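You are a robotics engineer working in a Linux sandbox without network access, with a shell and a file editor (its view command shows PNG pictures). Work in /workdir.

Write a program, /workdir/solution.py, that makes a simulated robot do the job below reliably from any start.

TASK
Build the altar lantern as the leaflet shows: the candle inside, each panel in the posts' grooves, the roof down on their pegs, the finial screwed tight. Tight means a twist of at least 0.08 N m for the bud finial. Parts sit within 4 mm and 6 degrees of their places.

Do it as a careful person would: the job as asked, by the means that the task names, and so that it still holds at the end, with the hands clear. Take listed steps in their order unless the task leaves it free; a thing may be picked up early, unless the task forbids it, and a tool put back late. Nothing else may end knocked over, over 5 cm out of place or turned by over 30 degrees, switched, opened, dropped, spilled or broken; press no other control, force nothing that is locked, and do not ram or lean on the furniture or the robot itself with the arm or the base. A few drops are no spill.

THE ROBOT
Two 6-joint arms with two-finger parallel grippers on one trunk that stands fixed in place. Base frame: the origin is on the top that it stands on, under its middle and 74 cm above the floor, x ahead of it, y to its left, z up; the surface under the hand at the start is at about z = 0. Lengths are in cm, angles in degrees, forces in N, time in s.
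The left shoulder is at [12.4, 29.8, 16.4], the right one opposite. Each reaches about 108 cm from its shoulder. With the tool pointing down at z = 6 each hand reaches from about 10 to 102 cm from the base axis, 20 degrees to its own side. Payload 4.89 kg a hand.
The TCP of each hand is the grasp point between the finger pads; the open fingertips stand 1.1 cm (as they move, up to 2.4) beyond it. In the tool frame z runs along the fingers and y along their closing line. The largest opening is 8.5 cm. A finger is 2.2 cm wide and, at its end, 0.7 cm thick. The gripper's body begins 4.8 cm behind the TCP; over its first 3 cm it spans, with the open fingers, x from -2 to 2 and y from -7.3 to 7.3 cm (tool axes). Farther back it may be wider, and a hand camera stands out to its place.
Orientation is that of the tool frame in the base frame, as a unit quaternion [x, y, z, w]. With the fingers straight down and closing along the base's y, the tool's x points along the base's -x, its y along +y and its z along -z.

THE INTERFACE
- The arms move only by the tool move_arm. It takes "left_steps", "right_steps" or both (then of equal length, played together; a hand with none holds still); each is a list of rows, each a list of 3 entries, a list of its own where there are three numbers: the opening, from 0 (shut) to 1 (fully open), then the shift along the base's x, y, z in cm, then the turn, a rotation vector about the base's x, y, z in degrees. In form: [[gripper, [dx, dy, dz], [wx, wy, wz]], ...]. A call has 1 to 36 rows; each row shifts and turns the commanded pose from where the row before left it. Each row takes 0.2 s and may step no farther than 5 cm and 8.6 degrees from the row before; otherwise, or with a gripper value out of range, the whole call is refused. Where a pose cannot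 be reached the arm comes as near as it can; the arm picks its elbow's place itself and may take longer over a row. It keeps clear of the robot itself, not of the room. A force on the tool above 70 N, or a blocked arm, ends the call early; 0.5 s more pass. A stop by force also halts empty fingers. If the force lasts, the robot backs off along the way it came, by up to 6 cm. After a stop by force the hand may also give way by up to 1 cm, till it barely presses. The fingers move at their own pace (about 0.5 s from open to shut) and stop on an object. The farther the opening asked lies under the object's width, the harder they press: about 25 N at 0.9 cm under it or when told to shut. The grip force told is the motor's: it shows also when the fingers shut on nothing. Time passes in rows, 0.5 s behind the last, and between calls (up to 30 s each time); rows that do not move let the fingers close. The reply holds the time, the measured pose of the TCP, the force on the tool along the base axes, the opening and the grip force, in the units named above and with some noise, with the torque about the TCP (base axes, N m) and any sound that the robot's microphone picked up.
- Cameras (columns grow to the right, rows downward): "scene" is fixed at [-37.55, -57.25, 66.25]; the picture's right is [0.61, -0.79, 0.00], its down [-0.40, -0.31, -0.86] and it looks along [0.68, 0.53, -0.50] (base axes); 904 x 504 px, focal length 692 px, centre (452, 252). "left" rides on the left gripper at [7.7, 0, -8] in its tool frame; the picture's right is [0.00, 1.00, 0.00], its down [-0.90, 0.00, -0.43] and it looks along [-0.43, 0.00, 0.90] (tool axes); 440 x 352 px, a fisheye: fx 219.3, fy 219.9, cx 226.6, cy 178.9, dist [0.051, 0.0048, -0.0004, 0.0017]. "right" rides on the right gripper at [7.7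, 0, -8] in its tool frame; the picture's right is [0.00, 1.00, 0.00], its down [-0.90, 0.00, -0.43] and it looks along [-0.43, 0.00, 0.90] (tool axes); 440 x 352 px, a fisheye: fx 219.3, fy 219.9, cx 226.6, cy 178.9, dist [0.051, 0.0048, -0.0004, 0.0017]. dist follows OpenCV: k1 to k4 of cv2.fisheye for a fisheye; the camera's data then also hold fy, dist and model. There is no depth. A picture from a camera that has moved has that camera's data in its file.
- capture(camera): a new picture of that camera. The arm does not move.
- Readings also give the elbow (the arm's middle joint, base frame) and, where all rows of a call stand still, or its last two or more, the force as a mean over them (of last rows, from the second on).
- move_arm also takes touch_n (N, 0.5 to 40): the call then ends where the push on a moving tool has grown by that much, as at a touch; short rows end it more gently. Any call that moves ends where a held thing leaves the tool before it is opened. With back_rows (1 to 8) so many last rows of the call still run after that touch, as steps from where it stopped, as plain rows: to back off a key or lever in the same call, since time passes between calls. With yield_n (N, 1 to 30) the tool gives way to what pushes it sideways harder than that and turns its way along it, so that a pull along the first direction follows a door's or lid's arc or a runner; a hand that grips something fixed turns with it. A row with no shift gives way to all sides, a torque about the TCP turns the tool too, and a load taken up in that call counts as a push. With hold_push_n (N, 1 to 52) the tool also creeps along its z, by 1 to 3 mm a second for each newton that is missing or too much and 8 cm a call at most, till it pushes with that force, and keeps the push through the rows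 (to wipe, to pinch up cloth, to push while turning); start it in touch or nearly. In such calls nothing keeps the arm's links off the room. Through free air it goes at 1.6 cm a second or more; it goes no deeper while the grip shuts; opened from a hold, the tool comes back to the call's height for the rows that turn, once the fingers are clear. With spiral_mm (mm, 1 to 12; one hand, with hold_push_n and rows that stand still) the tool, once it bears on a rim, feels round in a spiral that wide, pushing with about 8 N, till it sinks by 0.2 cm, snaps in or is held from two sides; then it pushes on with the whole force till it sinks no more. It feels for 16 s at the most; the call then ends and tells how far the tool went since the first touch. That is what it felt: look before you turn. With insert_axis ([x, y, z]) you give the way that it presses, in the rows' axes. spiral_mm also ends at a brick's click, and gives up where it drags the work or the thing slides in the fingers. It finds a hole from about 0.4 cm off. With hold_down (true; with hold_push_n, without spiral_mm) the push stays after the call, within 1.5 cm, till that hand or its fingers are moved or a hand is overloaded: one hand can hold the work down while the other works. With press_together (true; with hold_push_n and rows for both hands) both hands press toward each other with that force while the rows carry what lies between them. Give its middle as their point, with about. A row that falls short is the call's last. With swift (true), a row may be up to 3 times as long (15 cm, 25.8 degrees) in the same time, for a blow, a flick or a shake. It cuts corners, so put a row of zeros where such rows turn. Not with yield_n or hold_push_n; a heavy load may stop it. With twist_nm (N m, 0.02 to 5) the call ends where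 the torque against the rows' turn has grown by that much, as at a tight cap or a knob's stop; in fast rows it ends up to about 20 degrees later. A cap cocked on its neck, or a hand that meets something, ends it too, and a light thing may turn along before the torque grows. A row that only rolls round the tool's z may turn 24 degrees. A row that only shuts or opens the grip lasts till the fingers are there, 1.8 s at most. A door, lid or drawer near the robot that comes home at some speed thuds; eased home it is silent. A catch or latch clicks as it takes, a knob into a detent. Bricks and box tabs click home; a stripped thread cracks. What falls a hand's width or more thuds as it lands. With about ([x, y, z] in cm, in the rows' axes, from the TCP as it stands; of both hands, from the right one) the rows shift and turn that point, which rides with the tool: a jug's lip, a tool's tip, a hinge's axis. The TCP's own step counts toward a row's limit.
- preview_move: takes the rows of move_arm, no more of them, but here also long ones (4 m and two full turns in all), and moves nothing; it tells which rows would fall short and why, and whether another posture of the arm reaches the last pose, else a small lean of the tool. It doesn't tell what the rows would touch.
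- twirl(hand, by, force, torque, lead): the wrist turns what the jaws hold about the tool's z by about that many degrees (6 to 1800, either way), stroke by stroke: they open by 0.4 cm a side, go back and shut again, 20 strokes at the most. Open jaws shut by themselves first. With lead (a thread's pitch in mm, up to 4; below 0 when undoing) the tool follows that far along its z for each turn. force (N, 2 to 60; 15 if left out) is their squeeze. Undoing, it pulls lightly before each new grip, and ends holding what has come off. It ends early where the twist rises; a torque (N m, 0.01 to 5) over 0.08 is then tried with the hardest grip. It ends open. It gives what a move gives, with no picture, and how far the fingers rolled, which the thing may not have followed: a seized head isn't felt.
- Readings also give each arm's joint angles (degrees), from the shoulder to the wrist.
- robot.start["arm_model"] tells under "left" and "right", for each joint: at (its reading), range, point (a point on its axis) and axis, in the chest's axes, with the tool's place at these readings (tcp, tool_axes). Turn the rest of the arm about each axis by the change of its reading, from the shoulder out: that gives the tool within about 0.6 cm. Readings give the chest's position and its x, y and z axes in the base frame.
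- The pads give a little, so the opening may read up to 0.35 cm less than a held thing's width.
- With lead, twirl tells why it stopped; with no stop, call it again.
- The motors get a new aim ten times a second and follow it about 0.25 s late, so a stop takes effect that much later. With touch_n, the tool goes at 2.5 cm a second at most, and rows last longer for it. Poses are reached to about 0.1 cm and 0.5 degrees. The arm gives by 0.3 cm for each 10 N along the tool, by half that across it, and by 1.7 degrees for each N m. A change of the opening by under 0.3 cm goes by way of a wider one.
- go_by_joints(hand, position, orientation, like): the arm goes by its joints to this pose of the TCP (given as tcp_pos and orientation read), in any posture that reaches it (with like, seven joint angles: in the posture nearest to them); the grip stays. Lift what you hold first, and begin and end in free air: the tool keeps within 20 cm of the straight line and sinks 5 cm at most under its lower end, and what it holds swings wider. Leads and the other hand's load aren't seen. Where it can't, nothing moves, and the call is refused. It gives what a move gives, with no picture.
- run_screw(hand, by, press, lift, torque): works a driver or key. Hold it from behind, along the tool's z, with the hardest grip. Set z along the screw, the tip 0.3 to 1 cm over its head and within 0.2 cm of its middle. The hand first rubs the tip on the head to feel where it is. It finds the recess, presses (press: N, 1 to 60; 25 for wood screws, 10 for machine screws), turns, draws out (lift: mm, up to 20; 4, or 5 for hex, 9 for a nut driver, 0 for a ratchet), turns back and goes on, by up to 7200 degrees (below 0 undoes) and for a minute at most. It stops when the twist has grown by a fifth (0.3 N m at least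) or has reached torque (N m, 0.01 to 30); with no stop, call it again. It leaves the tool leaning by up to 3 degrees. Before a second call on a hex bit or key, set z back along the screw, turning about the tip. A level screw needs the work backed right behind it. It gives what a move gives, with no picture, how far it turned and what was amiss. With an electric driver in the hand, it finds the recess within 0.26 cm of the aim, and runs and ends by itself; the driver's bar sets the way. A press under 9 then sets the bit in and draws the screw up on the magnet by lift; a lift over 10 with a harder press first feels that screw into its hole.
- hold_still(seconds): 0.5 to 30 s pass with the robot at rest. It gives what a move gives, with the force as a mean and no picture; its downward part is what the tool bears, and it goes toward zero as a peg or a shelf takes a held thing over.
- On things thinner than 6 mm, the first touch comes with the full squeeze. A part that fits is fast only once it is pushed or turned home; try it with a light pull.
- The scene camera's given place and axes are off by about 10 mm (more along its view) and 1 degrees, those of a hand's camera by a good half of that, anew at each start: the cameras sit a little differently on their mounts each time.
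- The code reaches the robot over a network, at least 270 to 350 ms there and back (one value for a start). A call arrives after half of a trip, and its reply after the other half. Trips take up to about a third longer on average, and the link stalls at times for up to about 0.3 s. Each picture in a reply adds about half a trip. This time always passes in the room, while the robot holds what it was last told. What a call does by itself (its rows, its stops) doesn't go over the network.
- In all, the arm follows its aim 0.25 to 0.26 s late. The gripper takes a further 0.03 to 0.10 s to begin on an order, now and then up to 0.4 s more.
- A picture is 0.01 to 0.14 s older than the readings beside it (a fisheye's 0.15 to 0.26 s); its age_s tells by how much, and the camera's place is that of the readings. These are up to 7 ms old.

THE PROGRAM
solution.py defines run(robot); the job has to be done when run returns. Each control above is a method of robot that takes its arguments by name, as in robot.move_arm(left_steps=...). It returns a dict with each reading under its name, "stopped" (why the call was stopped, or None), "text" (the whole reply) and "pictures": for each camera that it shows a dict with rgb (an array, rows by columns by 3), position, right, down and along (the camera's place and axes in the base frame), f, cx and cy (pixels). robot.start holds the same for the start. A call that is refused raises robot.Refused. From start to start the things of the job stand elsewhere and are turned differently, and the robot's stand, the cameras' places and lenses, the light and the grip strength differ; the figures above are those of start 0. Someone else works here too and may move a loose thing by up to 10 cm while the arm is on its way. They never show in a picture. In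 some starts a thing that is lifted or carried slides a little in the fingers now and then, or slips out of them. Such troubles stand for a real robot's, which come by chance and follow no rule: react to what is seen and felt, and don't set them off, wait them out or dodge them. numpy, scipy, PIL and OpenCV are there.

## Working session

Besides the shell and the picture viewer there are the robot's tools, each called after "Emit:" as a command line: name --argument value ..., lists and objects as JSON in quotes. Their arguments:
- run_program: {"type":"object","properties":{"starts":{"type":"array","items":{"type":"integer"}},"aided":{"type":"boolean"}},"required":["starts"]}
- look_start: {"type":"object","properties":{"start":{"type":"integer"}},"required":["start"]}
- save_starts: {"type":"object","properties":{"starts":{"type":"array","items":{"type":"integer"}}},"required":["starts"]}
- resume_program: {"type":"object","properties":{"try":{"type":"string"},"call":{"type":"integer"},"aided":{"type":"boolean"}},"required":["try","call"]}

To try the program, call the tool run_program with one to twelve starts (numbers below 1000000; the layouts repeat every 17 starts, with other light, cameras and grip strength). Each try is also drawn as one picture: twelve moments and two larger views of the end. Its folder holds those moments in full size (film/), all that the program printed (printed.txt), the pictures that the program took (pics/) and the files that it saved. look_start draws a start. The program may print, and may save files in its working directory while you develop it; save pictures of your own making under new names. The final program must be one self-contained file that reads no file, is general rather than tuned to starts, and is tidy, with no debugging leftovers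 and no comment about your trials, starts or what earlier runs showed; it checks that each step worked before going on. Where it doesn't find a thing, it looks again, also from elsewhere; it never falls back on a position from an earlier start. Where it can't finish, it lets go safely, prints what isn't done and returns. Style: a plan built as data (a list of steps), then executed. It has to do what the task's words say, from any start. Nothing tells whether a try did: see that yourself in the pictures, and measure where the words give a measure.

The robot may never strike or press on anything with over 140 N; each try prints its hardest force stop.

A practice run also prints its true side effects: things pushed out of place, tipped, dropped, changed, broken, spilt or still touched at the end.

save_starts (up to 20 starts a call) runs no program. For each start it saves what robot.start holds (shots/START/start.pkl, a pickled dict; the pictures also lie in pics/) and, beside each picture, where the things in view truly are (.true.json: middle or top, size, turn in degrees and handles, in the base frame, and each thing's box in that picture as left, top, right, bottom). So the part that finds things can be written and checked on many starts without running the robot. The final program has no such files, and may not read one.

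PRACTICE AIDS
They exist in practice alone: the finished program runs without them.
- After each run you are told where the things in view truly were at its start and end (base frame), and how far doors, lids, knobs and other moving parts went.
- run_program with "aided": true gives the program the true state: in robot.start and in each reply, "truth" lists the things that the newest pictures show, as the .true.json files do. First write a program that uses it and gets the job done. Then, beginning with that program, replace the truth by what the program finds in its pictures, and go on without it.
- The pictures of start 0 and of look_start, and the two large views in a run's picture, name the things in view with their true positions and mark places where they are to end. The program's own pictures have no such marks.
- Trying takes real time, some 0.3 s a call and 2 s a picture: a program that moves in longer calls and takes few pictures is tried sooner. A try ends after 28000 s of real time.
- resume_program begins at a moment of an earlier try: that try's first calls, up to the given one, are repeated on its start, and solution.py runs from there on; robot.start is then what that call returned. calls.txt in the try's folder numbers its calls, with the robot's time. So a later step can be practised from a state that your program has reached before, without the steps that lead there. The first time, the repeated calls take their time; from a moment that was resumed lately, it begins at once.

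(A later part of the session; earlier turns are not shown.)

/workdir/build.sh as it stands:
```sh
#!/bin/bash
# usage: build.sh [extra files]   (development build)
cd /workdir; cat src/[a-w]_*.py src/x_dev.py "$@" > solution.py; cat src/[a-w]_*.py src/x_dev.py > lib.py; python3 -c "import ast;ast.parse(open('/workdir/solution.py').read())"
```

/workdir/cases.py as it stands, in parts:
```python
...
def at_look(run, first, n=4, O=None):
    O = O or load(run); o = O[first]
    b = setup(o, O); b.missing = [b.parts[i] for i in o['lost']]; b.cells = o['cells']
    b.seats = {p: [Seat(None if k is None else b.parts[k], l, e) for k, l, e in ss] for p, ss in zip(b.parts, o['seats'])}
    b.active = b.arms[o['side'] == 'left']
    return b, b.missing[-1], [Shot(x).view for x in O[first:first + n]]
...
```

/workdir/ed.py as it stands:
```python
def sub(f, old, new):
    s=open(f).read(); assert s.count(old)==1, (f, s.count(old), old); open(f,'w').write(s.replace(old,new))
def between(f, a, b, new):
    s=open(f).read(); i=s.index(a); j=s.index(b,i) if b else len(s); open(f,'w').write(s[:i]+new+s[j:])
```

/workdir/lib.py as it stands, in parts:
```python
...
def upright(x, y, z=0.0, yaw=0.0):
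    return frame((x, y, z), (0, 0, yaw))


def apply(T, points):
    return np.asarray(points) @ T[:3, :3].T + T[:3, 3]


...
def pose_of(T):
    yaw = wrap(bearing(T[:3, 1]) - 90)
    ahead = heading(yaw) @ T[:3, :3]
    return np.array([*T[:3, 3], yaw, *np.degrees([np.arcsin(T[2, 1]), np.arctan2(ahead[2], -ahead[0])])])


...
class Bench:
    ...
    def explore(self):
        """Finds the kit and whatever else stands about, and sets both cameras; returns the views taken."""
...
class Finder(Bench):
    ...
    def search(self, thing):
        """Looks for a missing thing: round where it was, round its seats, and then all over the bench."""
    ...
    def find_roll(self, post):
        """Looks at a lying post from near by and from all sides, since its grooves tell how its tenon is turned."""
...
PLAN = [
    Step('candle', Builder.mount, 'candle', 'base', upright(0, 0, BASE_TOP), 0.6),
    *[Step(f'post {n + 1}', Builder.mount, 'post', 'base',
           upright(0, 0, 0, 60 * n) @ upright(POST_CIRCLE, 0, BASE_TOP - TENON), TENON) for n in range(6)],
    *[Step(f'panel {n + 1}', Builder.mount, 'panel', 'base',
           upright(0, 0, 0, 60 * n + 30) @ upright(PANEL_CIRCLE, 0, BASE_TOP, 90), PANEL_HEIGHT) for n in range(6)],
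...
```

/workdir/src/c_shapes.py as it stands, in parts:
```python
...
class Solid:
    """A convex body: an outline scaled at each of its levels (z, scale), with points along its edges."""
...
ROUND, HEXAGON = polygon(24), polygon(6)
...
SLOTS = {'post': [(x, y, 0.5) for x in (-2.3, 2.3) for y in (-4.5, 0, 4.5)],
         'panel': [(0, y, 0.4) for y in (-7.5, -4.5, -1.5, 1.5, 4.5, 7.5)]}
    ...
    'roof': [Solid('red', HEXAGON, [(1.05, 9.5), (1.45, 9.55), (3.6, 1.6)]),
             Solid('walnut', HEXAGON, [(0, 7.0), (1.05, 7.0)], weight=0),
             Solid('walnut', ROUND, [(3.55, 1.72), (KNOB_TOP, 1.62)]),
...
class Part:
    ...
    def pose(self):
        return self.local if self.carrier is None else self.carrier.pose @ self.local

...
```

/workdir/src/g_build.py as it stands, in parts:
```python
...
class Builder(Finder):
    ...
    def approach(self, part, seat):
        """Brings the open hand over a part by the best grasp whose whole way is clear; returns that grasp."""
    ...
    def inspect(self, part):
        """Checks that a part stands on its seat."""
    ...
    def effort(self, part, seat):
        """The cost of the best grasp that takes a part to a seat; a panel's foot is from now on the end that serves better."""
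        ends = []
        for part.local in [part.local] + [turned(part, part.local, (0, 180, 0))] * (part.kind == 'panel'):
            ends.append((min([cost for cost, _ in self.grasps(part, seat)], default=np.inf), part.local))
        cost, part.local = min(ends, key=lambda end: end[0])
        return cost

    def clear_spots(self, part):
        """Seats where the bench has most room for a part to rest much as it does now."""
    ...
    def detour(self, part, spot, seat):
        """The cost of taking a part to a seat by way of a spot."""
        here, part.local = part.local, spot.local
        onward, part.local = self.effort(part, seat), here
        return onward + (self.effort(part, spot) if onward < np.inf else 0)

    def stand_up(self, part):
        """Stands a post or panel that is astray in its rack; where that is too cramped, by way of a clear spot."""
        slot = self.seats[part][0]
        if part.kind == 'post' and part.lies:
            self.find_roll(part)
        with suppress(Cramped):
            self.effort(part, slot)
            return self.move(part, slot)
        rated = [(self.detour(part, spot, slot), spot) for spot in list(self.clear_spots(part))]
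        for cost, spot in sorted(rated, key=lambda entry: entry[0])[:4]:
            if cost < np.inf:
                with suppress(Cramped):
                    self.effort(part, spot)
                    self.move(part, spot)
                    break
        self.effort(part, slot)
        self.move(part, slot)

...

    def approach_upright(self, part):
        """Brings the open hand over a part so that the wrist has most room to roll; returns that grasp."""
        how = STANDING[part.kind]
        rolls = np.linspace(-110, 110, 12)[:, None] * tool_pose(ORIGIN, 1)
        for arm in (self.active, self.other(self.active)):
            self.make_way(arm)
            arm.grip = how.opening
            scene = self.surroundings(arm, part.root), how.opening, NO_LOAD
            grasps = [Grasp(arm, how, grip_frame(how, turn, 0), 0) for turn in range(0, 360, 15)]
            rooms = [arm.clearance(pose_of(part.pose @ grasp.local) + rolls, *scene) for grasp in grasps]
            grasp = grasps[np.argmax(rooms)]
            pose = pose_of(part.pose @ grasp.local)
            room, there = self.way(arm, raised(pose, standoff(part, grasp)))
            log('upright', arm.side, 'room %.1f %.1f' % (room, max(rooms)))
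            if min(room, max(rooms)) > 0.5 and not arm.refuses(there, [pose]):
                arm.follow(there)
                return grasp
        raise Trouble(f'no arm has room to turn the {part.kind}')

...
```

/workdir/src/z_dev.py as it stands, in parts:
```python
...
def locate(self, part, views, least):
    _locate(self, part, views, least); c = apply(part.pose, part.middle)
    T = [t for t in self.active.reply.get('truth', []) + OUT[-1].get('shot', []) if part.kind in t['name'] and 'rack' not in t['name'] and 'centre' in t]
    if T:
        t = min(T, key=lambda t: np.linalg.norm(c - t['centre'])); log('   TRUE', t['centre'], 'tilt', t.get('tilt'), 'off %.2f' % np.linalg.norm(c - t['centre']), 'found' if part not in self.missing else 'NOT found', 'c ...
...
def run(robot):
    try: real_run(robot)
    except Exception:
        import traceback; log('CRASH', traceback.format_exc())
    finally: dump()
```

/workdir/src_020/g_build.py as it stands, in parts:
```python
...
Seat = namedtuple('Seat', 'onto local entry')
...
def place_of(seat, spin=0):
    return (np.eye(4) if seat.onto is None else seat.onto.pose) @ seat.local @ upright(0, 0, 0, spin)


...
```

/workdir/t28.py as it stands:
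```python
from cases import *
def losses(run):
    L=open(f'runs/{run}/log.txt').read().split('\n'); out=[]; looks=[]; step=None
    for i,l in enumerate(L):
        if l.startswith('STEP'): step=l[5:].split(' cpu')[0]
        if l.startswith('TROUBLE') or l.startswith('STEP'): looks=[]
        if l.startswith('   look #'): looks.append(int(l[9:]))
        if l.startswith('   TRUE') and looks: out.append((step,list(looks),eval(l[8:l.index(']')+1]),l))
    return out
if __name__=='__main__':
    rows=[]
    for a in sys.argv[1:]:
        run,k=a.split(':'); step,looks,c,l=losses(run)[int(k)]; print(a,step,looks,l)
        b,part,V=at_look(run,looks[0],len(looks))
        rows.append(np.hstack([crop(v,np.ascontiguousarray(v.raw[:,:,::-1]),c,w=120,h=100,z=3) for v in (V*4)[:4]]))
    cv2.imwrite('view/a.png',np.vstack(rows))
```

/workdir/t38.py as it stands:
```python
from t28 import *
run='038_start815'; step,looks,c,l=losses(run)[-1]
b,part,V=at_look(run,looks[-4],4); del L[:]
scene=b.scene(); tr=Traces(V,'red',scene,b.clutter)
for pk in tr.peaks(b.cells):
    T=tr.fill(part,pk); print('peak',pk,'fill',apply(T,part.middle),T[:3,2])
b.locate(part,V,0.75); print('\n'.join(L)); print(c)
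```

```bash
cd /workdir && python3 - <<'EOF'
from ed import *
sub('src/c_shapes.py', "Solid('walnut', HEXAGON, [(0, 7.0), (1.05, 7.0)], weight=0),", "Solid('walnut', HEXAGON, [(0, 8.3), (1.05, 8.3)]),")
between('src/g_build.py', '    def stand_up(self, part):', '    def approach_upright(self, part):', '''    def rescue(self, part, seat):
        """Takes a part that is astray to a seat; where that is too cramped, by way of a clear spot."""
        if part.kind == 'post' and part.lies:
            self.find_roll(part)
        with suppress(Cramped):
            self.effort(part, seat)
            return self.move(part, seat)
        rated = [(self.detour(part, spot, seat), spot) for spot in list(self.clear_spots(part))]
        for cost, spot in sorted(rated, key=lambda entry: entry[0])[:4]:
            if cost < np.inf:
                with suppress(Cramped):
                    self.effort(part, spot)
                    self.move(part, spot)
                    break
        self.effort(part, seat)
        self.move(part, seat)

    def mount(self, part, seat):
        """Sets a part in its place; a post or panel that is astray is first stood in its rack again."""
        if part in self.missing:
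            self.search(part)
            if part.carrier is seat.onto and np.allclose(part.local[:3, 3], seat.local[:3, 3]):
                return
        if part.astray and part.kind in SLOTS:
            self.rescue(part, self.seats[part][0])
        if part.astray:
            self.rescue(part, seat)
        else:
            self.move(part, seat)
        self.inspect(part)

''')
EOF
./build.sh src/y_run.py src/z_dev.py; cat > t41.py <<'EOF'
from t28 import *
import multiprocessing as mp
def one(a):
    run,(step,looks,c,l)=a
    n=len(looks) if len(looks)<5 or step.startswith(('post','panel')) else 4
    b,part,V=at_look(run,looks[-n],n); del L[:]; b.locate(part,V,0.75); p=apply(part.pose,part.middle)
    out=f"{run[-3:]} {step} {l[8:].split('off')[0]} found {p} up {part.pose[2,2]:.3f} {[x for x in L if x.startswith('LOCATE')][-1].split()[2]} {'MISSING' if part in b.missing else ''}"
    if part in b.missing: return out
    def move(part,seat):
        nonlocal out
        g=b.approach(part,seat); out+=f"\n    move {g.arm.side} {pose_of(part.pose@g.local).round(0)} -> {pose_of(place_of(seat,g.spin)@g.local).round(0)} {L[-2][-14:]}"; part.carrier,part.local=seat.onto,seat.local@upright(0,0,0,g.spin)
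    b.move=move; b.inspect=lambda p:None; b.find_roll=lambda p:None; t=time.time(); st=next(s for s in PLAN if s.name==step)
    try: b.mount(part,Seat(b.things[st.onto],st.local,st.entry))
    except Trouble as e: out+=f'\n    FAIL {e}'
    return out+' %.0fs'%(time.time()-t)
if __name__=='__main__':
    jobs=[(r.split('/')[-2],x) for a in sys.argv[1:] for r in sorted(glob.glob(f'runs/{a}*/explore.pkl')) for x in losses(r.split('/')[-2])]
    with mp.Pool(2) as P:
        for r in P.imap(one,jobs): print(r,flush=True)
EOF
time OMP_NUM_THREADS=1 timeout 560 python3 t41.py 039 2>&1 | cut -c1-170
```

```text
818 candle [17.6, -1.2, 6.3] tilt 0  found [17.54 -1.22  5.25] up 1.000 0.93 
    move left [ 18.  -1.   7. -61.   0.   0.] -> [ 20.   5.   7. -62.   0.   0.] 0 room 2.5 2.5 1s
818 roof [26.4, -12.8, 3.2] tilt 0  found [ 26.38 -12.81   2.6 ] up 1.000 1.04 
    move right [ 26. -13.   6.  37.  -0.  -0.] -> [20.  5. 19. 57.  0.  0.] 0 room 2.5 2.5 0s
818 roof [26.8, -12.7, 3.2] tilt 0  found [ 26.77 -12.72   2.56] up 1.000 1.08 
    move right [ 27. -13.   6.  37.  -0.  -0.] -> [20.  5. 19. 57.  0.  0.] 0 room 2.5 2.5 0s
818 roof [20.0, 5.4, 16.5] tilt 0  found [19.94  5.31 15.85] up 1.000 0.97 
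    move right [20.  5. 19. 57.  0.  0.] -> [20.  5. 19. 57.  0.  0.] 0 room 2.5 2.5 0s
818 finial on its stud [37.2, -8.2, 2.1] tilt 0  found [37.12 -8.26  2.03] up 1.000 1.09 
    move right [37. -8.  3. 31. -0. -0.] -> [20.  5. 22. 57.  0.  0.] 0 room 2.5 2.5 1s
818 finial on its stud [38.6, -0.8, 2.1] tilt 0  found [38.58 -0.82  2.  ] up 1.000 1.03 
    move right [39. -1.  3. 30.  0.  0.] -> [20.  5. 22. 57.  0.  0.] 0 room 2.5 2.5 1s
818 finial on its stud [42.1, 8.4, 1.3] tilt 90  found [42.07  8.45  1.35] up 0.000 0.98 
    FAIL no arm can take the finial to its place 12s
819 candle [26.8, 4.0, 3.1] tilt 0  found [26.82  4.    2.05] up 1.000 1.02 
    move left [27.  4.  4.  0.  0.  0.] -> [ 37.   2.   7. -32.   0.   0.] 0 room 2.5 2.5 1s
819 roof [35.9, -16.0, 3.2] tilt 0  found [ 35.87 -15.95   2.6 ] up 1.000 1.03 
    move right [ 36. -16.   6.  24.   0.  -0.] -> [37.  2. 19. 58.  0.  0.] 0 room 2.5 2.5 0s
819 roof [36.1, -16.2, 3.2] tilt 0  found [ 36.14 -16.15   2.5 ] up 1.000 1.1 
    move right [ 36. -16.   6.  24.   0.  -0.] -> [37.  2. 19. 58.  0.  0.] 0 room 2.5 2.5 0s
819 roof [25.0, -24.3, 2.8] tilt 149  found [ 25.09 -24.61   3.21] up -0.858 0.9 
    FAIL no arm can take the roof to its place 3s
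820 candle [30.4, -8.4, 3.1] tilt 0  found [30.39 -8.38  2.05] up 1.000 1.03 
    move left [30. -8.  4. 30.  0.  0.] -> [38. -1.  7. 31.  0.  0.] 0 room 2.5 2.5 1s
820 roof [26.0, -13.4, 4.1] tilt 8  found [ 26.11 -13.3    3.54] up 0.992 0.93 
    move left [ 26. -13.   7. -69.   7.   0.] -> [ 38.  -1.  19. -60.   0.   0.] 0 room 2.5 2.5 0s
820 roof [26.7, -12.4, 4.2] tilt 8  found [ 26.73 -12.33   3.56] up 0.992 1.03 
    move left [ 26. -13.   7. -40.   7.   3.] -> [ 38.  -1.  19. -30.   0.   0.] 0 room 2.5 2.5 0s
820 roof [36.1, -2.6, 17.4] tilt 6  found [35.65 -3.29 22.4 ] up 1.000 0.75 MISSING
821 candle [22.8, -4.7, 3.1] tilt 0  found [22.86 -4.67  2.05] up 1.000 1.05 
    move left [ 23.  -5.   4. -61.   0.   0.] -> [ 23.   9.   7. -59.   0.   0.] 0 room 2.5 2.5 1s
821 roof [30.1, -16.2, 3.2] tilt 0  found [ 30.15 -16.21   2.52] up 1.000 1.1 
    move right [ 30. -16.   6.  24.  -0.  -0.] -> [23.  9. 19. 61.  0.  0.] 0 room 2.5 2.5 1s
821 roof [29.9, -16.2, 3.2] tilt 0  found [ 29.86 -16.21   2.53] up 1.000 1.1 
    move right [ 30. -16.   6.  24.  -0.  -0.] -> [23.  9. 19. 61.  0.  0.] 0 room 2.5 2.5 0s
821 roof [24.1, 5.1, 17.5] tilt 0  found [24.07  5.04 16.91] up 1.000 0.89 
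    move right [24.  5. 20. 55. -0. -0.] -> [23.  9. 19. 61.  0.  0.] 0 room 2.5 2.5 0s
821 finial on its stud [26.6, -38.6, 1.3] tilt 91  found [ 26.58 -38.62   1.35] up 0.000 1.05 
    move right [ 26. -38.   3. 116.  -0.  15.] -> [ 22.  10.  21. 121.   0. -75.] 0 room 2.5 2.5 1s
821 finial on its stud [28.5, -12.3, 1.3] tilt 92  found [ 28.5  -12.32   1.35] up 0.000 1.01 
    move right [ 29. -12.   3.  66.   0.  15.] -> [ 22.  10.  21. 121.   0. -75.] 0 room 2.5 2.4 1s
822 candle [20.6, -39.5, 1.9] tilt 90  found [ 20.5  -38.51   1.92] up 0.000 0.9 
    move left [ 21. -39.   2.  96.   0.  -0.] -> [ 20.  -7.   6. -87.   0. -90.] 0 room 2.5 2.5 1s
823 candle [21.4, -3.8, 6.3] tilt 0  found [21.35 -3.82  5.25] up 1.000 0.93 
    move left [  21.   -4.    7. -120.    0.    0.] -> [ 28.  -2.   7. -90.   0.   0.] 0 room 2.5 2.5 1s
823 roof [31.1, -16.3, 4.2] tilt 8  found [ 31.06 -16.23   3.59] up 0.990 0.93 
    move left [ 31. -17.   7. -31.   5.  -7.] -> [ 28.  -2.  19. -30.   0.   0.] 0 room 2.5 2.5 0s
823 roof [31.7, -16.1, 4.2] tilt 8  found [ 31.59 -16.06   3.55] up 0.991 1.03 
    move left [ 32. -16.   7. -29.   5.  -6.] -> [ 28.  -2.  19. -30.   0.   0.] 0 room 2.5 2.5 0s
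823 roof [28.3, -4.7, 17.2] tilt 9  found [28.38 -4.73 16.64] up 0.988 0.86 
    move left [ 28.  -4.  20. -62.  -0.   9.] -> [ 28.  -2.  19. -60.   0.   0.] 0 room 2.5 2.5 0s
real	1m19.345s
user	2m28.525s
sys	0m2.307s
```

```bash
cd /workdir && sed -i "s/run='038_start815'/run='039_start820'/" t38.py && OMP_NUM_THREADS=1 python3 t38.py
```

```text
peak [35.53  0.29  5.18] fill [34.56 -2.66 13.17] [-0.22 -0.11 -0.97]
peak [36.06 -7.02 10.  ] fill [35.39 -3.52 13.33] [-0.12 -0.13 -0.98]
peak [41.18 -0.44 10.  ] fill [36.44 -3.88 13.75] [ 0.02 -0.09 -1.  ]
locate seats [0.17, 0.29, 0.17, 0.29, 0.18, 0.29]
locate trial 0.52 [35.94 -2.94 14.11] [-0.07 -0.11 -0.99] False
locate trial 0.21 [35.8  -2.93 13.91] [-0.03 -0.08 -1.  ] False
locate trial 0.52 [35.94 -2.94 14.11] [-0.07 -0.11 -0.99] False
locate trial 0.31 [34.55 -2.88 13.98] [0.21 0.21 0.95] False
locate trial 0.26 [34.37 -2.33 13.44] [0.34 0.1  0.93] False
locate trial 0.19 [35.22 -3.13 14.09] [0.33 0.03 0.94] False
locate trial 0.52 [35.94 -2.94 14.11] [-0.07 -0.11 -0.99] False
locate trial 0.18 [36.15 -3.57 13.76] [-0.06 -0.07 -1.  ] False
locate trial 0.52 [35.94 -2.94 14.11] [-0.07 -0.11 -0.99] False
locate trial 0.31 [35.   -2.78 14.83] [0.16 0.19 0.97] False
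locate trial 0.3 [34.64 -2.8  14.24] [0.18 0.22 0.96] False
locate trial 0.17 [35.5  -3.42 14.02] [0.3  0.21 0.93] False
locate trial 0.52 [35.94 -2.94 14.11] [-0.07 -0.11 -0.99] False
locate trial 0.18 [36.16 -3.49 14.06] [-0.08 -0.04 -1.  ] False
locate trial 0.52 [35.94 -2.94 14.11] [-0.07 -0.11 -0.99] False
locate trial 0.27 [36.43 -4.4  14.49] [-0.1   0.18  0.98] False
locate trial 0.41 [35.9  -2.77 15.56] [-0.07  0.21  0.98] False
locate trial 0.21 [36.81 -3.23 14.72] [-0.19  0.26  0.95] False
LOCATE roof 0.75 [35.65 -3.29 22.4 ] [-0.02 -0.01  1.  ]
[36.1, -2.6, 17.4]
```

```bash
cd /workdir; ls; wc -l src/*.py; cat final.sh build.sh
```

```text
build.sh
cal.pkl
cal1.py
cases.py
crops.py
data.py
dev.py
ed.py
exp.py
exp_collect.py
faults.py
faults_old.py
final.sh
final_030.py
flog.sh
heldset.py
lib.py
mock.py
mont.py
moved.py
ov.py
ovl.py
pics
runs
rv.py
shots
solution.py
src
src_020
src_030
start0
summ.py
t.py
t1.py
t10.py
t11.py
t12.py
t13.py
t14.py
t15.py
t16.py
t17.py
t18.py
t19.py
t2.py
t20.py
t21.py
t22.py
t23.py
t24.py
t25.py
t26.py
t27.py
t28.py
t29.py
t3.py
t30.py
t31.py
t32.py
t33.py
t34.py
t35.py
t36.py
t37.py
t38.py
t39.py
t4.py
t40.py
t41.py
t5.py
t6.py
t7.py
t8.py
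t9.py
view
where.py
    12 src/a_head.py
   360 src/b_arm.py
   140 src/c_shapes.py
   254 src/d_sight.py
   178 src/e_survey.py
   170 src/exp.py
   178 src/exp2.py
    15 src/exp3.py
   241 src/f_bench.py
   157 src/f_find.py
   452 src/g_build.py
    15 src/h_plan.py
    26 src/x_dev.py
    15 src/y_run.py
    66 src/z_dev.py
  2279 total
#!/bin/bash
cd /workdir; cat src/[a-w]_*.py src/y_run.py | grep -vE '^\s*(log|trace|keep)\(' > solution.py
python3 -c "import ast;ast.parse(open('/workdir/solution.py').read())"; wc solution.py; grep -nE '\b(log|trace|keep|six|dump|truth|pickle)\b' solution.py
#!/bin/bash
# usage: build.sh [extra files]   (development build)
cd /workdir; cat src/[a-w]_*.py src/x_dev.py "$@" > solution.py; cat src/[a-w]_*.py src/x_dev.py > lib.py; python3 -c "import ast;ast.parse(open('/workdir/solution.py').read())"
```

```bash
cd /workdir; cat src/f_find.py
```

```text
# ---------------------------------------------------------------- finding what was moved or dropped

# A seat is a place on something (None: the bench), and how far over it the part first meets its rim.
Seat = namedtuple('Seat', 'onto local entry')
LOOSE = ('candle', 'roof', 'finial')


def place_of(seat, spin=0):
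    return (OWN if seat.onto is None else seat.onto.pose) @ seat.local @ upright(0, 0, 0, spin)


def turned(part, pose, turn):
    """A pose of a part after a turn about its middle, in its own axes."""
    return pose @ frame(part.middle, turn) @ frame(-part.middle)


def settled(part, pose, scene=()):
    """The same pose, raised or lowered until the part rests on the bench or on other parts."""
    points = apply(pose, outline([Part(part.kind, OWN)], 0.3))
    points[:, :2] += 0.15 * (points.mean(0) - points)[:, :2]
    return frame(-leeway(points, -UP, scene).min() * UP) @ pose


def lookalikes(part, pose, scene):
    """Poses in which a part fills about the same space."""
    if part.kind in ('candle', 'finial'):
        here = frame(apply(pose, part.middle) - part.middle)
        return [settled(part, turned(part, here, turn), scene) for turn in (ORIGIN, *90 * heading(np.arange(0, 360, 30)))]
    spins = {'post': range(0, 360, 30), 'roof': (0, 20, 40), 'panel': (0,)}[part.kind]
    ends = [pose] if part.kind == 'panel' else [pose, turned(part, pose, (0, 180, 0))]
    return [turned(part, end, spin * UP) for end in ends for spin in spins]


def levelled(part):
    """The pose nearest to its own in which a part stands, lies flat or (a panel) is on its edge."""
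    up = part.pose[2, :3]
    if part.kind == 'panel':
        rest = np.sign(up) * (np.arange(3) == np.abs(up).argmax())
    else:
        rest = unit(up * [1, 1, 0]) if part.lies else UP
    return turned(part, part.pose, unit(np.cross(rest, up)) * np.degrees(np.arccos(min(up @ rest, 1))))


def at_rest(part, scene):
    """The level pose in which a part rests on something, if that is near its own; or None."""
    pose = settled(part, levelled(part), scene)
    off = np.linalg.norm(apply(pose, part.corners) - apply(part.pose, part.corners), axis=1).max()
    return pose if off < 0.6 and pose[2, :3] @ part.pose[2, :3] > 0.95 else None


class Finder(Bench):
    """Looks for things that are not where they were."""

    def __init__(self, robot):
        super().__init__(robot)
        self.seats = {part: [Seat(part.carrier, part.local, part.carrier.corners[:, 2].max() - part.local[2, 3])]
                      if part.carrier else [] for part in self.parts}

    def seat_of(self, part):
        entries = [seat.entry for seat in self.seats[part] if seat.onto and seat.onto is part.carrier]
        return Seat(part.carrier, part.local, entries[-1] if entries else 0.3)

    def lose(self, part):
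        part.hand_over(None)
        self.missing.append(part)

    def vacant(self, part, pose):
        """Whether neither the bench nor another part is where a missing one would be in this pose."""
        apart = [np.linalg.norm(apply(other.pose, other.middle) - apply(pose, part.middle)) for other in self.scene()]
        return min(apart, default=np.inf) > 1.0 and apply(pose, part.corners)[:, 2].min() > -0.8

    def fallen(self, part, views):
        """Likely poses of a part anywhere over the bench: (how well the views bear it out, pose)."""
        scene = self.scene()
        traces = Traces(views, part.solids[0].paint, scene, self.clutter)
        for peak in traces.peaks(self.cells):
            for part.local in lookalikes(part, traces.fill(part, peak), scene):
                share = self.fit(part, views, 0.4, 4, 0.4, 4) if at_rest(part, scene) is None else 0
                rest = at_rest(part, scene)
                if rest is not None:
                    part.local = rest
                    share = self.fit(part, views, 0.4, 4) + 0.05
                middle = apply(part.pose, [part.middle])
                log('locate trial', round(float(share), 2), middle[0], part.pose[:3, 2], rest is not None)
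                if self.vacant(part, part.pose) and traces.merits(part, part.pose[None, :3, :3], middle) > 0:
                    yield share, part.local

    def locate(self, part, views, least):
        """Places a part that has left the hand: on or in a seat that it has been at, or wherever it has fallen."""
        trials = [(least, part.local)]
        for part.local in [place for place in map(place_of, self.seats[part]) if place[2, 2] > 0.99 and self.vacant(part, place)]:
            trials.append((self.fit(part, views, 0.1, 2, 0.8, 0.5) + 0.1, part.local))
        log('locate seats', [round(float(t[0]), 2) for t in trials[1:]])
        if max(share for share, _ in trials) < 0.95:
            trials += self.fallen(part, views)
        best = np.argmax([share for share, _ in trials])
        part.local = trials[best][1]
        log('LOCATE', part.kind, round(float(trials[best][0]), 2), apply(part.pose, part.middle), part.pose[:3, 2])
        if best == 0:
            return
        self.missing.remove(part)
        for seat in [seat for seat in self.seats[part] if seat.onto]:
            off = np.linalg.inv(place_of(seat)) @ part.pose
            if part.carrier is None and np.hypot(*off[:2, 3]) < 0.5 and -0.5 < off[2, 3] < seat.entry and off[2, 2] > 0.995:
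                part.carrier, part.local = seat.onto, seat.local @ (off if off[2, 3] > 0.35 else OWN)

    def peer(self, stations, distance):
        """Views from the working hand or, if it is empty and gets none, from the other."""
        views = self.look_round(self.active, stations, distance)
        if views or len(self.active.load):
            return views
        self.make_way(self.other(self.active))
        return self.look_round(self.active, stations, distance)

    def search(self, thing):
        """Looks for a missing thing: round where it was, round its seats, and then all over the bench."""
        spots = []
        for x, y in [place[:2, 3] for place in (thing.pose, *map(place_of, self.seats[thing][::-1]))]:
            if all(np.hypot(x - spot[0][0], y - spot[0][1]) > 8 for spot in spots):
                spots.append([(x, y, yaw) for yaw in range(-135, 180, 90)])
        if not len(self.active.load):
            self.withdraw()
            self.active.set_grip(FULL_OPENING)
        views = []
        for spot, distance, least in [*[(spot, 40, 0.75) for spot in spots], (stations(1) + stations(-1), 48, 0.65)]:
            views += self.peer(spot, distance)
            if views and self.seats[thing]:
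                self.locate(thing, views, least)
            elif views:
                self.find(views)
            if thing not in self.missing:
                return
        raise Trouble(f'the {thing.kind} is not to be found')

    def find_roll(self, post):
        """Looks at a lying post from near by and from all sides, since its grooves tell how its tenon is turned."""
        x, y, _ = apply(post.pose, post.middle)
        views = self.peer([(x, y, bearing(post.pose[:3, 2]) + side) for side in (0, 90, 180, 270)], 20)
        trials = [(0, post.local)]
        for post.local in [turned(post, post.pose, spin * UP) for spin in range(0, 360, 20) if views]:
            share, amount = track(views, [post], self.scene(), Play(level_play(post, 0.25, 1.5)))
            trials.append(((share - 0.5) * amount, post.local))
        evidence, post.local = max(trials, key=lambda trial: trial[0])
        log('ROLL', len(views), ' '.join('%d' % (2 * t[0]) for t in trials[1:]), 'x axis up', trials[0][1][2, 0], post.local[2, 0])
        if views and not evidence:
            self.lose(post)
            raise Trouble('the post is not where it was seen')

    def take_stock(self):
        """Explores the bench, and looks again for what that did not show."""
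        views = self.explore()
        for thing in list(self.missing):
            if thing in self.missing:
                self.search(thing)
            self.map_clutter(views)
```

```bash
cd /workdir; cat src/a_head.py src/c_shapes.py src/e_survey.py
```

```text
"""Builds the altar lantern. Lengths are in cm, angles in degrees, forces in N."""
import itertools
from collections import namedtuple
from contextlib import suppress

import cv2
import numpy as np
from scipy.ndimage import binary_dilation, binary_erosion, binary_fill_holes, binary_opening, gaussian_filter1d
from scipy.spatial import cKDTree
from scipy.spatial.distance import cdist
from scipy.spatial.transform import Rotation



# ---------------------------------------------------------------- the kit's shapes

def polygon(corners):
    return heading(np.arange(corners) * 360.0 / corners)[:, :2]


def segment(first, last, inner):
    """An outline of an arc of the unit circle, closed through a point on the x axis."""
    return np.vstack([heading(np.linspace(first, last, 7))[:, :2], [inner, 0]])


def rectangle(length, width):
    return np.array([[1, -1], [1, 1], [-1, 1], [-1, -1]]) * [length / 2, width / 2]


class Solid:
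    """A convex body: an outline scaled at each of its levels (z, scale), with points along its edges."""

    def __init__(self, paint, outline, levels, at=np.eye(4), weight=1.0, fewest=4):
        self.paint, self.weight = paint, weight
        rings = apply(at, [np.c_[outline * scale, np.full(len(outline), z)] for z, scale in levels])
        after = np.roll(rings, -1, axis=1)
        sides = unit(np.cross(after[:-1] - rings[:-1], rings[1:] - rings[:-1]))
        normals = np.vstack([-at[:3, 2], sides.reshape(-1, 3), at[:3, 2]])
        anchors = np.vstack([rings[0, 0], rings[:-1].reshape(-1, 3), rings[-1, 0]])
        self.planes = np.c_[normals, -np.sum(normals * anchors, 1)]
        self.corners = rings.reshape(-1, 3)
        self.centre = self.corners.mean(0)
        self.radius = np.linalg.norm(self.corners - self.centre, axis=1).max()
        faces = np.concatenate([np.broadcast_to(normals[0], sides[:1].shape), sides,
                                np.broadcast_to(normals[-1], sides[:1].shape)])
        level = np.concatenate([rings, after, faces[:-1], faces[1:]], -1)
        rising = np.concatenate([rings[:-1], rings[1:], sides, np.roll(sides, 1, axis=1)], -1)
        marks = []
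        for a, b, first, second in np.vstack([level.reshape(-1, 12), rising.reshape(-1, 12)]).reshape(-1, 4, 3):
            length = np.linalg.norm(b - a)
            if length > 0.08:
                count = max(int(length / 0.3), fewest if len(outline) == 4 and length > 0.4 else 1)
                marks += [[a + (b - a) * (k + 0.5) / count, (b - a) / length, first, second] for k in range(count)]
        self.marks = np.array(marks)


ROUND, HEXAGON = polygon(24), polygon(6)
BASE_TOP, POST_CIRCLE = 3.2, 6.6
TENON, POST_TOP, POST_LENGTH = 2.0, 12.0, 13.0
PANEL_HEIGHT, PANEL_THICKNESS = 10.0, 0.52
KNOB_TOP, STUD_TOP = 5.2, 6.3
SLOTS = {'post': [(x, y, 0.5) for x in (-2.3, 2.3) for y in (-4.5, 0, 4.5)],
         'panel': [(0, y, 0.4) for y in (-7.5, -4.5, -1.5, 1.5, 4.5, 7.5)]}

SHAPES = {
    'base': [Solid('walnut', HEXAGON, [(1.0, 8.55), (3.0, 8.65), (BASE_TOP, 8.45)]),
             Solid('brass', ROUND, [(3.5, 2.5), (3.8, 2.5)], weight=0),
             Solid('walnut', ROUND, [(BASE_TOP, 2.05), (3.81, 2.05)], weight=0),
             *[Solid('hollow', rectangle(0.78, 1.18), [(3.1, 1), (BASE_TOP + 0.005, 1)],
                     upright(*POST_CIRCLE * heading(a)[:2], 0, a), weight=3) for a in range(0, 360, 60)]],
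    'candle': [Solid('wax', ROUND, [(0.1, 1.88), (4.2, 1.92)]),
               Solid('gilt', polygon(8), [(4.2, 0.3), (5.0, 0.45), (6.2, 0.05)], weight=0)],
    'post': [*[Solid('ebony', segment(*arc), [(TENON, 1), (POST_TOP, 1)])
               for arc in ((0, 103, 0.34), (-103, 0, 0.34), (135, 225, -0.32))],
             *[Solid('hollow', outline, [(TENON + 0.1, 1), (POST_TOP - 0.1, 1)], weight=0)
               for outline in (0.99 * segment(103, 105, 0.3), 0.99 * segment(-105, -103, 0.3), 0.7 * polygon(12))],
             Solid('ebony', rectangle(0.8, 1.2), [(0, 0.8), (0.15, 1), (TENON, 1)]),
             Solid('ebony', polygon(8), [(POST_TOP - 0.2, 0.36), (12.55, 0.36), (POST_LENGTH, 0.14)])],
    'panel': [Solid('gilt', rectangle(5.76, PANEL_THICKNESS), [(0, 1), (PANEL_HEIGHT, 1)], fewest=10)],
    'roof': [Solid('red', HEXAGON, [(1.05, 9.5), (1.45, 9.55), (3.6, 1.6)]),
             Solid('walnut', HEXAGON, [(0, 8.3), (1.05, 8.3)]),
             Solid('walnut', ROUND, [(3.55, 1.72), (KNOB_TOP, 1.62)]),
             Solid('brass', polygon(8), [(KNOB_TOP, 0.25), (STUD_TOP, 0.25)], weight=0)],
    'finial': [Solid('brass', ROUND, [(0.1, 1.33), (1.0, 1.35), (1.4, 1.2)]),
               Solid('brass', ROUND, [(1.4, 1.2), (2.1, 1.31), (3.0, 0.93), (4.1, 0.05)])],
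    'post rack': [Solid('pine', rectangle(8.8, 14.0), [(0, 1), (2.4, 1)])],
    'panel rack': [Solid('pine', rectangle(7.6, 18.6), [(0, 1), (2.2, 1)]),
                   *[Solid('hollow', rectangle(5.9, 0.6), [(2.1, 1), (2.205, 1)], upright(x, y), weight=0) for x, y, _ in SLOTS['panel']]],
}


def finger_solids(opening):
    """The fingers and their links as the hand's camera sees them, in the tool frame."""
    y, z = opening / 2, fingertip(opening)
    boxes = [(2.3, y, y + 1.3, z - 4.0, z + 0.1), (3.0, y + 0.1, y + 2.2, z - 6.0, z - 2.2),
             (4.0, y + 0.1, y + 3.8, z - 7.0, z - 4.2), (4.0, 0.9, 7.3, -9.0, z - 6.0)]
    return [Solid('robot', rectangle(length, far - near), [(low, 1), (high, 1)], upright(0, sign * (near + far) / 2))
            for length, near, far, low, high in boxes for sign in (-1, 1)]


class Part:
    """A rigid thing, placed in the frame of what carries it."""

    def __init__(self, kind, local, carrier=None, solids=None):
        self.kind, self.local, self.carrier = kind, local, carrier
        self.solids = SHAPES[kind] if solids is None else solids

    @property
    def pose(self):
        return self.local if self.carrier is None else self.carrier.pose @ self.local

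    @property
    def root(self):
        return self if self.carrier is None else self.carrier.root

    @property
    def corners(self):
        return np.vstack([solid.corners for solid in self.solids if solid.weight])

    @property
    def middle(self):
        return (self.corners[:, 2].min() + self.corners[:, 2].max()) / 2 * UP

    @property
    def astray(self):
        """Whether it leans, or belongs in a slot and stands in none."""
        return self.pose[2, 2] < 0.985 or (self.carrier is None and self.kind in SLOTS)

    @property
    def lies(self):
        return self.pose[2, 2] < 0.75

    def rides_on(self, other):
        return self is other or (self.carrier is not None and self.carrier.rides_on(other))

    def hand_over(self, carrier):
        self.local = self.pose if carrier is None else np.linalg.inv(carrier.pose) @ self.pose
        self.carrier = carrier


def outline(parts, cell=1.0):
    """A point for each cell of space that the edges of some parts pass through."""
    points = np.vstack([np.zeros((0, 3))] + [apply(part.pose, solid.marks[:, 0]) for part in parts for solid in part.solids])
    points = points[np.argsort(-points[:, 2])]
    return points[np.unique(np.floor(points / cell), axis=0, return_index=True)[1]]


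def columns_of(parts):
    """Columns (x, y, top) under the edges of some parts."""
    points = outline(parts)
    points = points[np.argsort(-points[:, 2])]
    return points[np.unique(np.floor(points[:, :2]), axis=0, return_index=True)[1]]


# ---------------------------------------------------------------- finding things on the bench

def tones(rgb):
    """Two hues and the brightness of colours, as logarithms."""
    red, green, blue = np.moveaxis(np.log(np.asarray(rgb, np.float32) + 0.03), -1, 0)
    return np.stack([red - green, blue - green, green], -1)


def nearness(seen, tone, yellow=0.14):
    """From 0 to 1, how near some tones are to others; metals vary more in how yellow they look."""
    return np.exp(-0.5 * np.sum(((seen - tone) / np.array([0.1, yellow, 0.6], np.float32)) ** 2, -1))


def likeness(rgb, paint, blur=0.7):
    """For each pixel, from 0 to 1, how much it looks like a paint or like the bench."""
    seen = tones(cv2.GaussianBlur(rgb, (0, 0), blur))
    if paint == 'bench':
        return np.clip((0.16 - seen[..., 0]) / 0.06, 0, 1) * (np.abs(seen[..., 1]) < 0.2) * (seen[..., 2] > -1.2)
    return np.max([nearness(seen, tone, 0.45 if paint in ('brass', 'gilt') else 0.14) for tone in tones(PAINTS[paint])], 0)


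class Survey:
    """Level slices of the space over the bench, as several views show it."""

    def __init__(self, views, cell):
        self.views, self.cell = views, cell
        self.grid = np.stack(np.meshgrid(np.arange(-12, 72, cell), np.arange(-66, 66, cell), indexing='ij'), -1)
        self.images, self.sights, self.slices = {}, {}, {}

    def sight(self, z):
        """Where each view has the cells of a slice, and whether it sees them."""
        if z not in self.sights:
            points = np.dstack([self.grid, np.full(self.grid.shape[:2], z)])
            pixels = [view.project(points).astype(np.float32) for view in self.views]
            self.sights[z] = pixels, np.array([view.shows(p) & view.clear(p) for view, p in zip(self.views, pixels)])
        return self.sights[z]

    def slice(self, z, paint):
        """How much of a paint the cells show; for the bench, how surely some view looks through them."""
        if paint not in self.images:
            self.images[paint] = [likeness(view.rgb, paint).astype(np.float32) for view in self.views]
        if (z, paint) not in self.slices:
            pixels, seen = self.sight(z)
            values = seen * np.array([view.sample(image, p) for view, image, p in zip(self.views, self.images[paint], pixels)])
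            self.slices[z, paint] = values.max(0).clip(0, 1) if paint == 'bench' else values.sum(0) / seen.sum(0).clip(2)
        return self.slices[z, paint]

    def candidates(self, parts, levels, yaws, taken):
        """The places (score, pose) off some columns where a group of parts, led by its first, fits best."""
        span = np.arange(-13, 13.1, self.cell)
        window = np.stack(np.meshgrid(span, span, indexing='ij'), -1)
        scores = []
        for yaw in yaws:
            place = upright(0, 0, 0, yaw) @ np.linalg.inv(parts[0].pose)
            painted, free = [], []
            for z in levels:
                points = np.dstack([window, np.full(window.shape[:2], z), np.ones(window.shape[:2])])
                gaps = {}
                for part in parts:
                    local = points @ np.linalg.inv(place @ part.pose).T
                    for solid in part.solids:
                        if solid.weight and solid.paint != 'hollow' and solid.corners[:, 2].min() < local[0, 0, 2] < solid.corners[:, 2].max():
                            gaps[solid.paint] = np.minimum(gaps.get(solid.paint, np.inf), (local @ solid.planes[1:-1].T).max(-1))
                for paint, gap in gaps.items():
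                    painted.append(self.mean_under(self.slice(z, paint), gap < 0.05))
                gap = np.min(list(gaps.values()), 0)
                free.append(self.mean_under(self.slice(z, 'bench'), (gap > 0.9) & (gap < 2.2)))
                free.append(1 - self.mean_under(self.slice(z, 'bench'), gap < -0.2 + 0.3 * (gap.min() > -0.4)))
            scores.append(np.sqrt(np.prod(painted, 0).clip(0) ** (1 / len(painted))) * np.mean(free, 0) ** 2)
        best, turn = np.max(scores, 0), np.argmax(scores, 0)
        best[self.footprint(taken)] = 0
        found = []
        while len(found) < 3 and best.max() > max([0.2] + [0.8 * score for score, _ in found]):
            cell = np.unravel_index(best.argmax(), best.shape)
            found.append((best[cell], upright(*self.grid[cell], 0, yaws[turn[cell]])))
            best[np.linalg.norm(self.grid - self.grid[cell], axis=-1) < 5] = 0
        return found

    @staticmethod
    def mean_under(values, mask):
        return cv2.filter2D(values.astype(np.float32), -1, mask.astype(np.float32) / mask.sum(), borderType=cv2.BORDER_CONSTANT)

    def footprint(self, columns):
        """The cells under and between some columns."""
        return binary_fill_holes(cKDTree(columns[:, :2]).query(self.grid)[0] < 1.6)

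    def clutter(self, known, feet):
        """Columns (x, y, top) for what stands on the bench besides known columns and the robot, and for the wall."""
        x = self.grid[..., 0]
        other = ~self.footprint(known) & (cKDTree(feet).query(self.grid)[0] > 11) & (x > 2)
        top, standing = np.zeros(x.shape, np.float32), other
        for z in range(1, 31, 2):
            filled = standing & (self.slice(z, 'bench') < 0.5) & (self.sight(z)[1].sum(0) >= 2)
            filled = binary_opening(filled, np.ones((2, 2)))
            top[filled] = z + 2
            standing = binary_dilation(filled, np.ones((3, 3))) & other
        # No view passes close before the leaflet, which leans back; it rises no steeper than this.
        for row in range(1, len(top)):
            top[row] = np.minimum(top[row], top[row - 1] + 2.5 * self.cell + 1.5 * (top[row - 1] == 0))
        wall = x[(self.slice(1, 'bench') > 0.5).sum(1) > 8].max()
        top[x >= wall] = 90
        outer = top > cv2.erode(top, np.ones((3, 3)))
        return np.c_[self.grid[outer], top[outer]]


class Traces:
    """How much better (up to 1) or worse (down to -1) a paint accounts for each pixel of some views than the known parts do."""

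    def __init__(self, views, paint, scene, clutter):
        self.views, self.scene, self.images = views, scene, []
        clutter = np.vstack([clutter * [1, 1, share] for share in np.linspace(0, 1, 12)])
        for view in views:
            size = view.rgb.shape[1::-1]
            pixels = np.stack(np.meshgrid(*[np.arange(0.5, side, 2) for side in size]), -1)
            depth, colour = cast(view.pose[:3, 3], view.rays(pixels).reshape(-1, 3), scene)
            depth, colour = depth.reshape(pixels.shape[:2]).clip(0, 200), colour.reshape(*pixels.shape[:2], 3)
            same = cv2.dilate((colour[..., None, :] == PAINTS[paint]).all(-1).any(-1).astype(np.float32), np.ones((2, 2)))
            heeded = cv2.resize((1 - same) * view.clear(pixels) * view.shows(pixels), size)
            mine = likeness(view.rgb, paint, 1.2)
            known = nearness(*[tones(cv2.GaussianBlur(rgb, (0, 0), 1.2)) for rgb in (view.rgb, cv2.resize(colour, size))]) + 0.05
            depth = cv2.resize(depth, size)
            for pixel in view.project(clutter[clutter[:, 2] < 30]).astype(int).tolist():
                cv2.circle(depth, pixel, 4, 0, -1)
            self.images.append(np.dstack([heeded * (mine - known) / (mine + known), depth]).astype(np.float32))

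    def at(self, points):
        """What each view says for the paint at each of a table of points."""
        gains = []
        for view, image in zip(self.views, self.images):
            gain, depth = np.moveaxis(view.sample(image, view.project(points)), -1, 0)
            gains.append(gain * (depth > np.linalg.norm(points - view.pose[:3, 3], axis=-1) - 0.5))
        return np.array(gains)

    def peaks(self, cells):
        """Up to three points, over some cells (x, y) of the bench, round which there is most of the paint."""
        points = np.stack([np.c_[cells, np.full(len(cells), z)] for z in (0.5, 1.5, 3, 4.5, 7, 10)], 1)
        gains = self.at(points)
        values = (gains + 2 * np.minimum(gains, 0)).sum(0) - gains.max(0)
        points, values = points[values > 0.2], values[values > 0.2]
        found = []
        while len(found) < 3 and len(points):
            near = cdist(points, points) < 3
            core = near[np.argmax(near @ values)]
            found.append(np.average(points[core], 0, values[core]))
            far = np.linalg.norm(points - found[-1], axis=1) > 7
            points, values = points[far], values[far]
        return found

    def merits(self, part, turns, places):
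        """How much of the views a part accounts for with its middle at each of some places, turned by these matrices."""
        chance = np.random.default_rng(0)
        body = chance.permutation(outline([Part(part.kind, OWN)], 0.5) - part.middle)[:60]
        body *= np.sqrt(np.linspace(0.05, 1, len(body)))[:, None]
        size = np.ptp(part.corners, axis=0)
        rays = unit(places - np.array([view.pose[:3, 3] for view in self.views])[:, None])
        areas = np.abs(np.einsum('vni,nij->vnj', rays, turns)) @ (size.prod() / size)
        return np.sum(areas * self.at(np.einsum('nij,mj->nmi', turns, body) + places[:, None]).mean(2), 0)

    def fill(self, part, peak):
        """The pose near a peak in which a part, resting on the bench or on the known parts, best accounts for the views."""
        span = np.arange(-12, 12.1, 0.2)
        floor = np.stack(np.meshgrid(peak[0] + span, peak[1] + span, 0), -1).reshape(-1, 3)
        ground = cv2.erode(-leeway(floor, -UP, self.scene).reshape(len(span), -1).astype(np.float32), np.ones((2, 2)))
        body = outline([Part(part.kind, OWN)], 0.6) - part.middle
        chance = np.random.default_rng(0)
        turns, places = Rotation.random(60, chance), np.tile(peak, (60, 1))
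        for shift, turn in ((2, 90), (1.2, 30), (1, 15), (0.6, 10), (0.3, 5), (0.15, 2.5)):
            parents = np.arange(3000) % len(places)
            turns = Rotation.from_rotvec(chance.normal(0, turn, (3000, 3)), degrees=True) * turns[parents]
            places = places[parents] + chance.normal(0, shift, (3000, 3))
            points = np.einsum('nij,mj->nmi', turns.as_matrix(), body)
            cells = ((points[..., :2] + places[:, None, :2] - peak[:2] - span[0]) / 0.2).astype(np.float32)
            places[:, 2] = (cv2.remap(ground, cells, None, cv2.INTER_NEAREST) - points[..., 2]).max(1)
            best = np.argsort(-self.merits(part, turns.as_matrix(), places))[:60]
            turns, places = turns[best], places[best]
        return frame(places[0], turns[0].as_rotvec(degrees=True)) @ frame(-part.middle)
```

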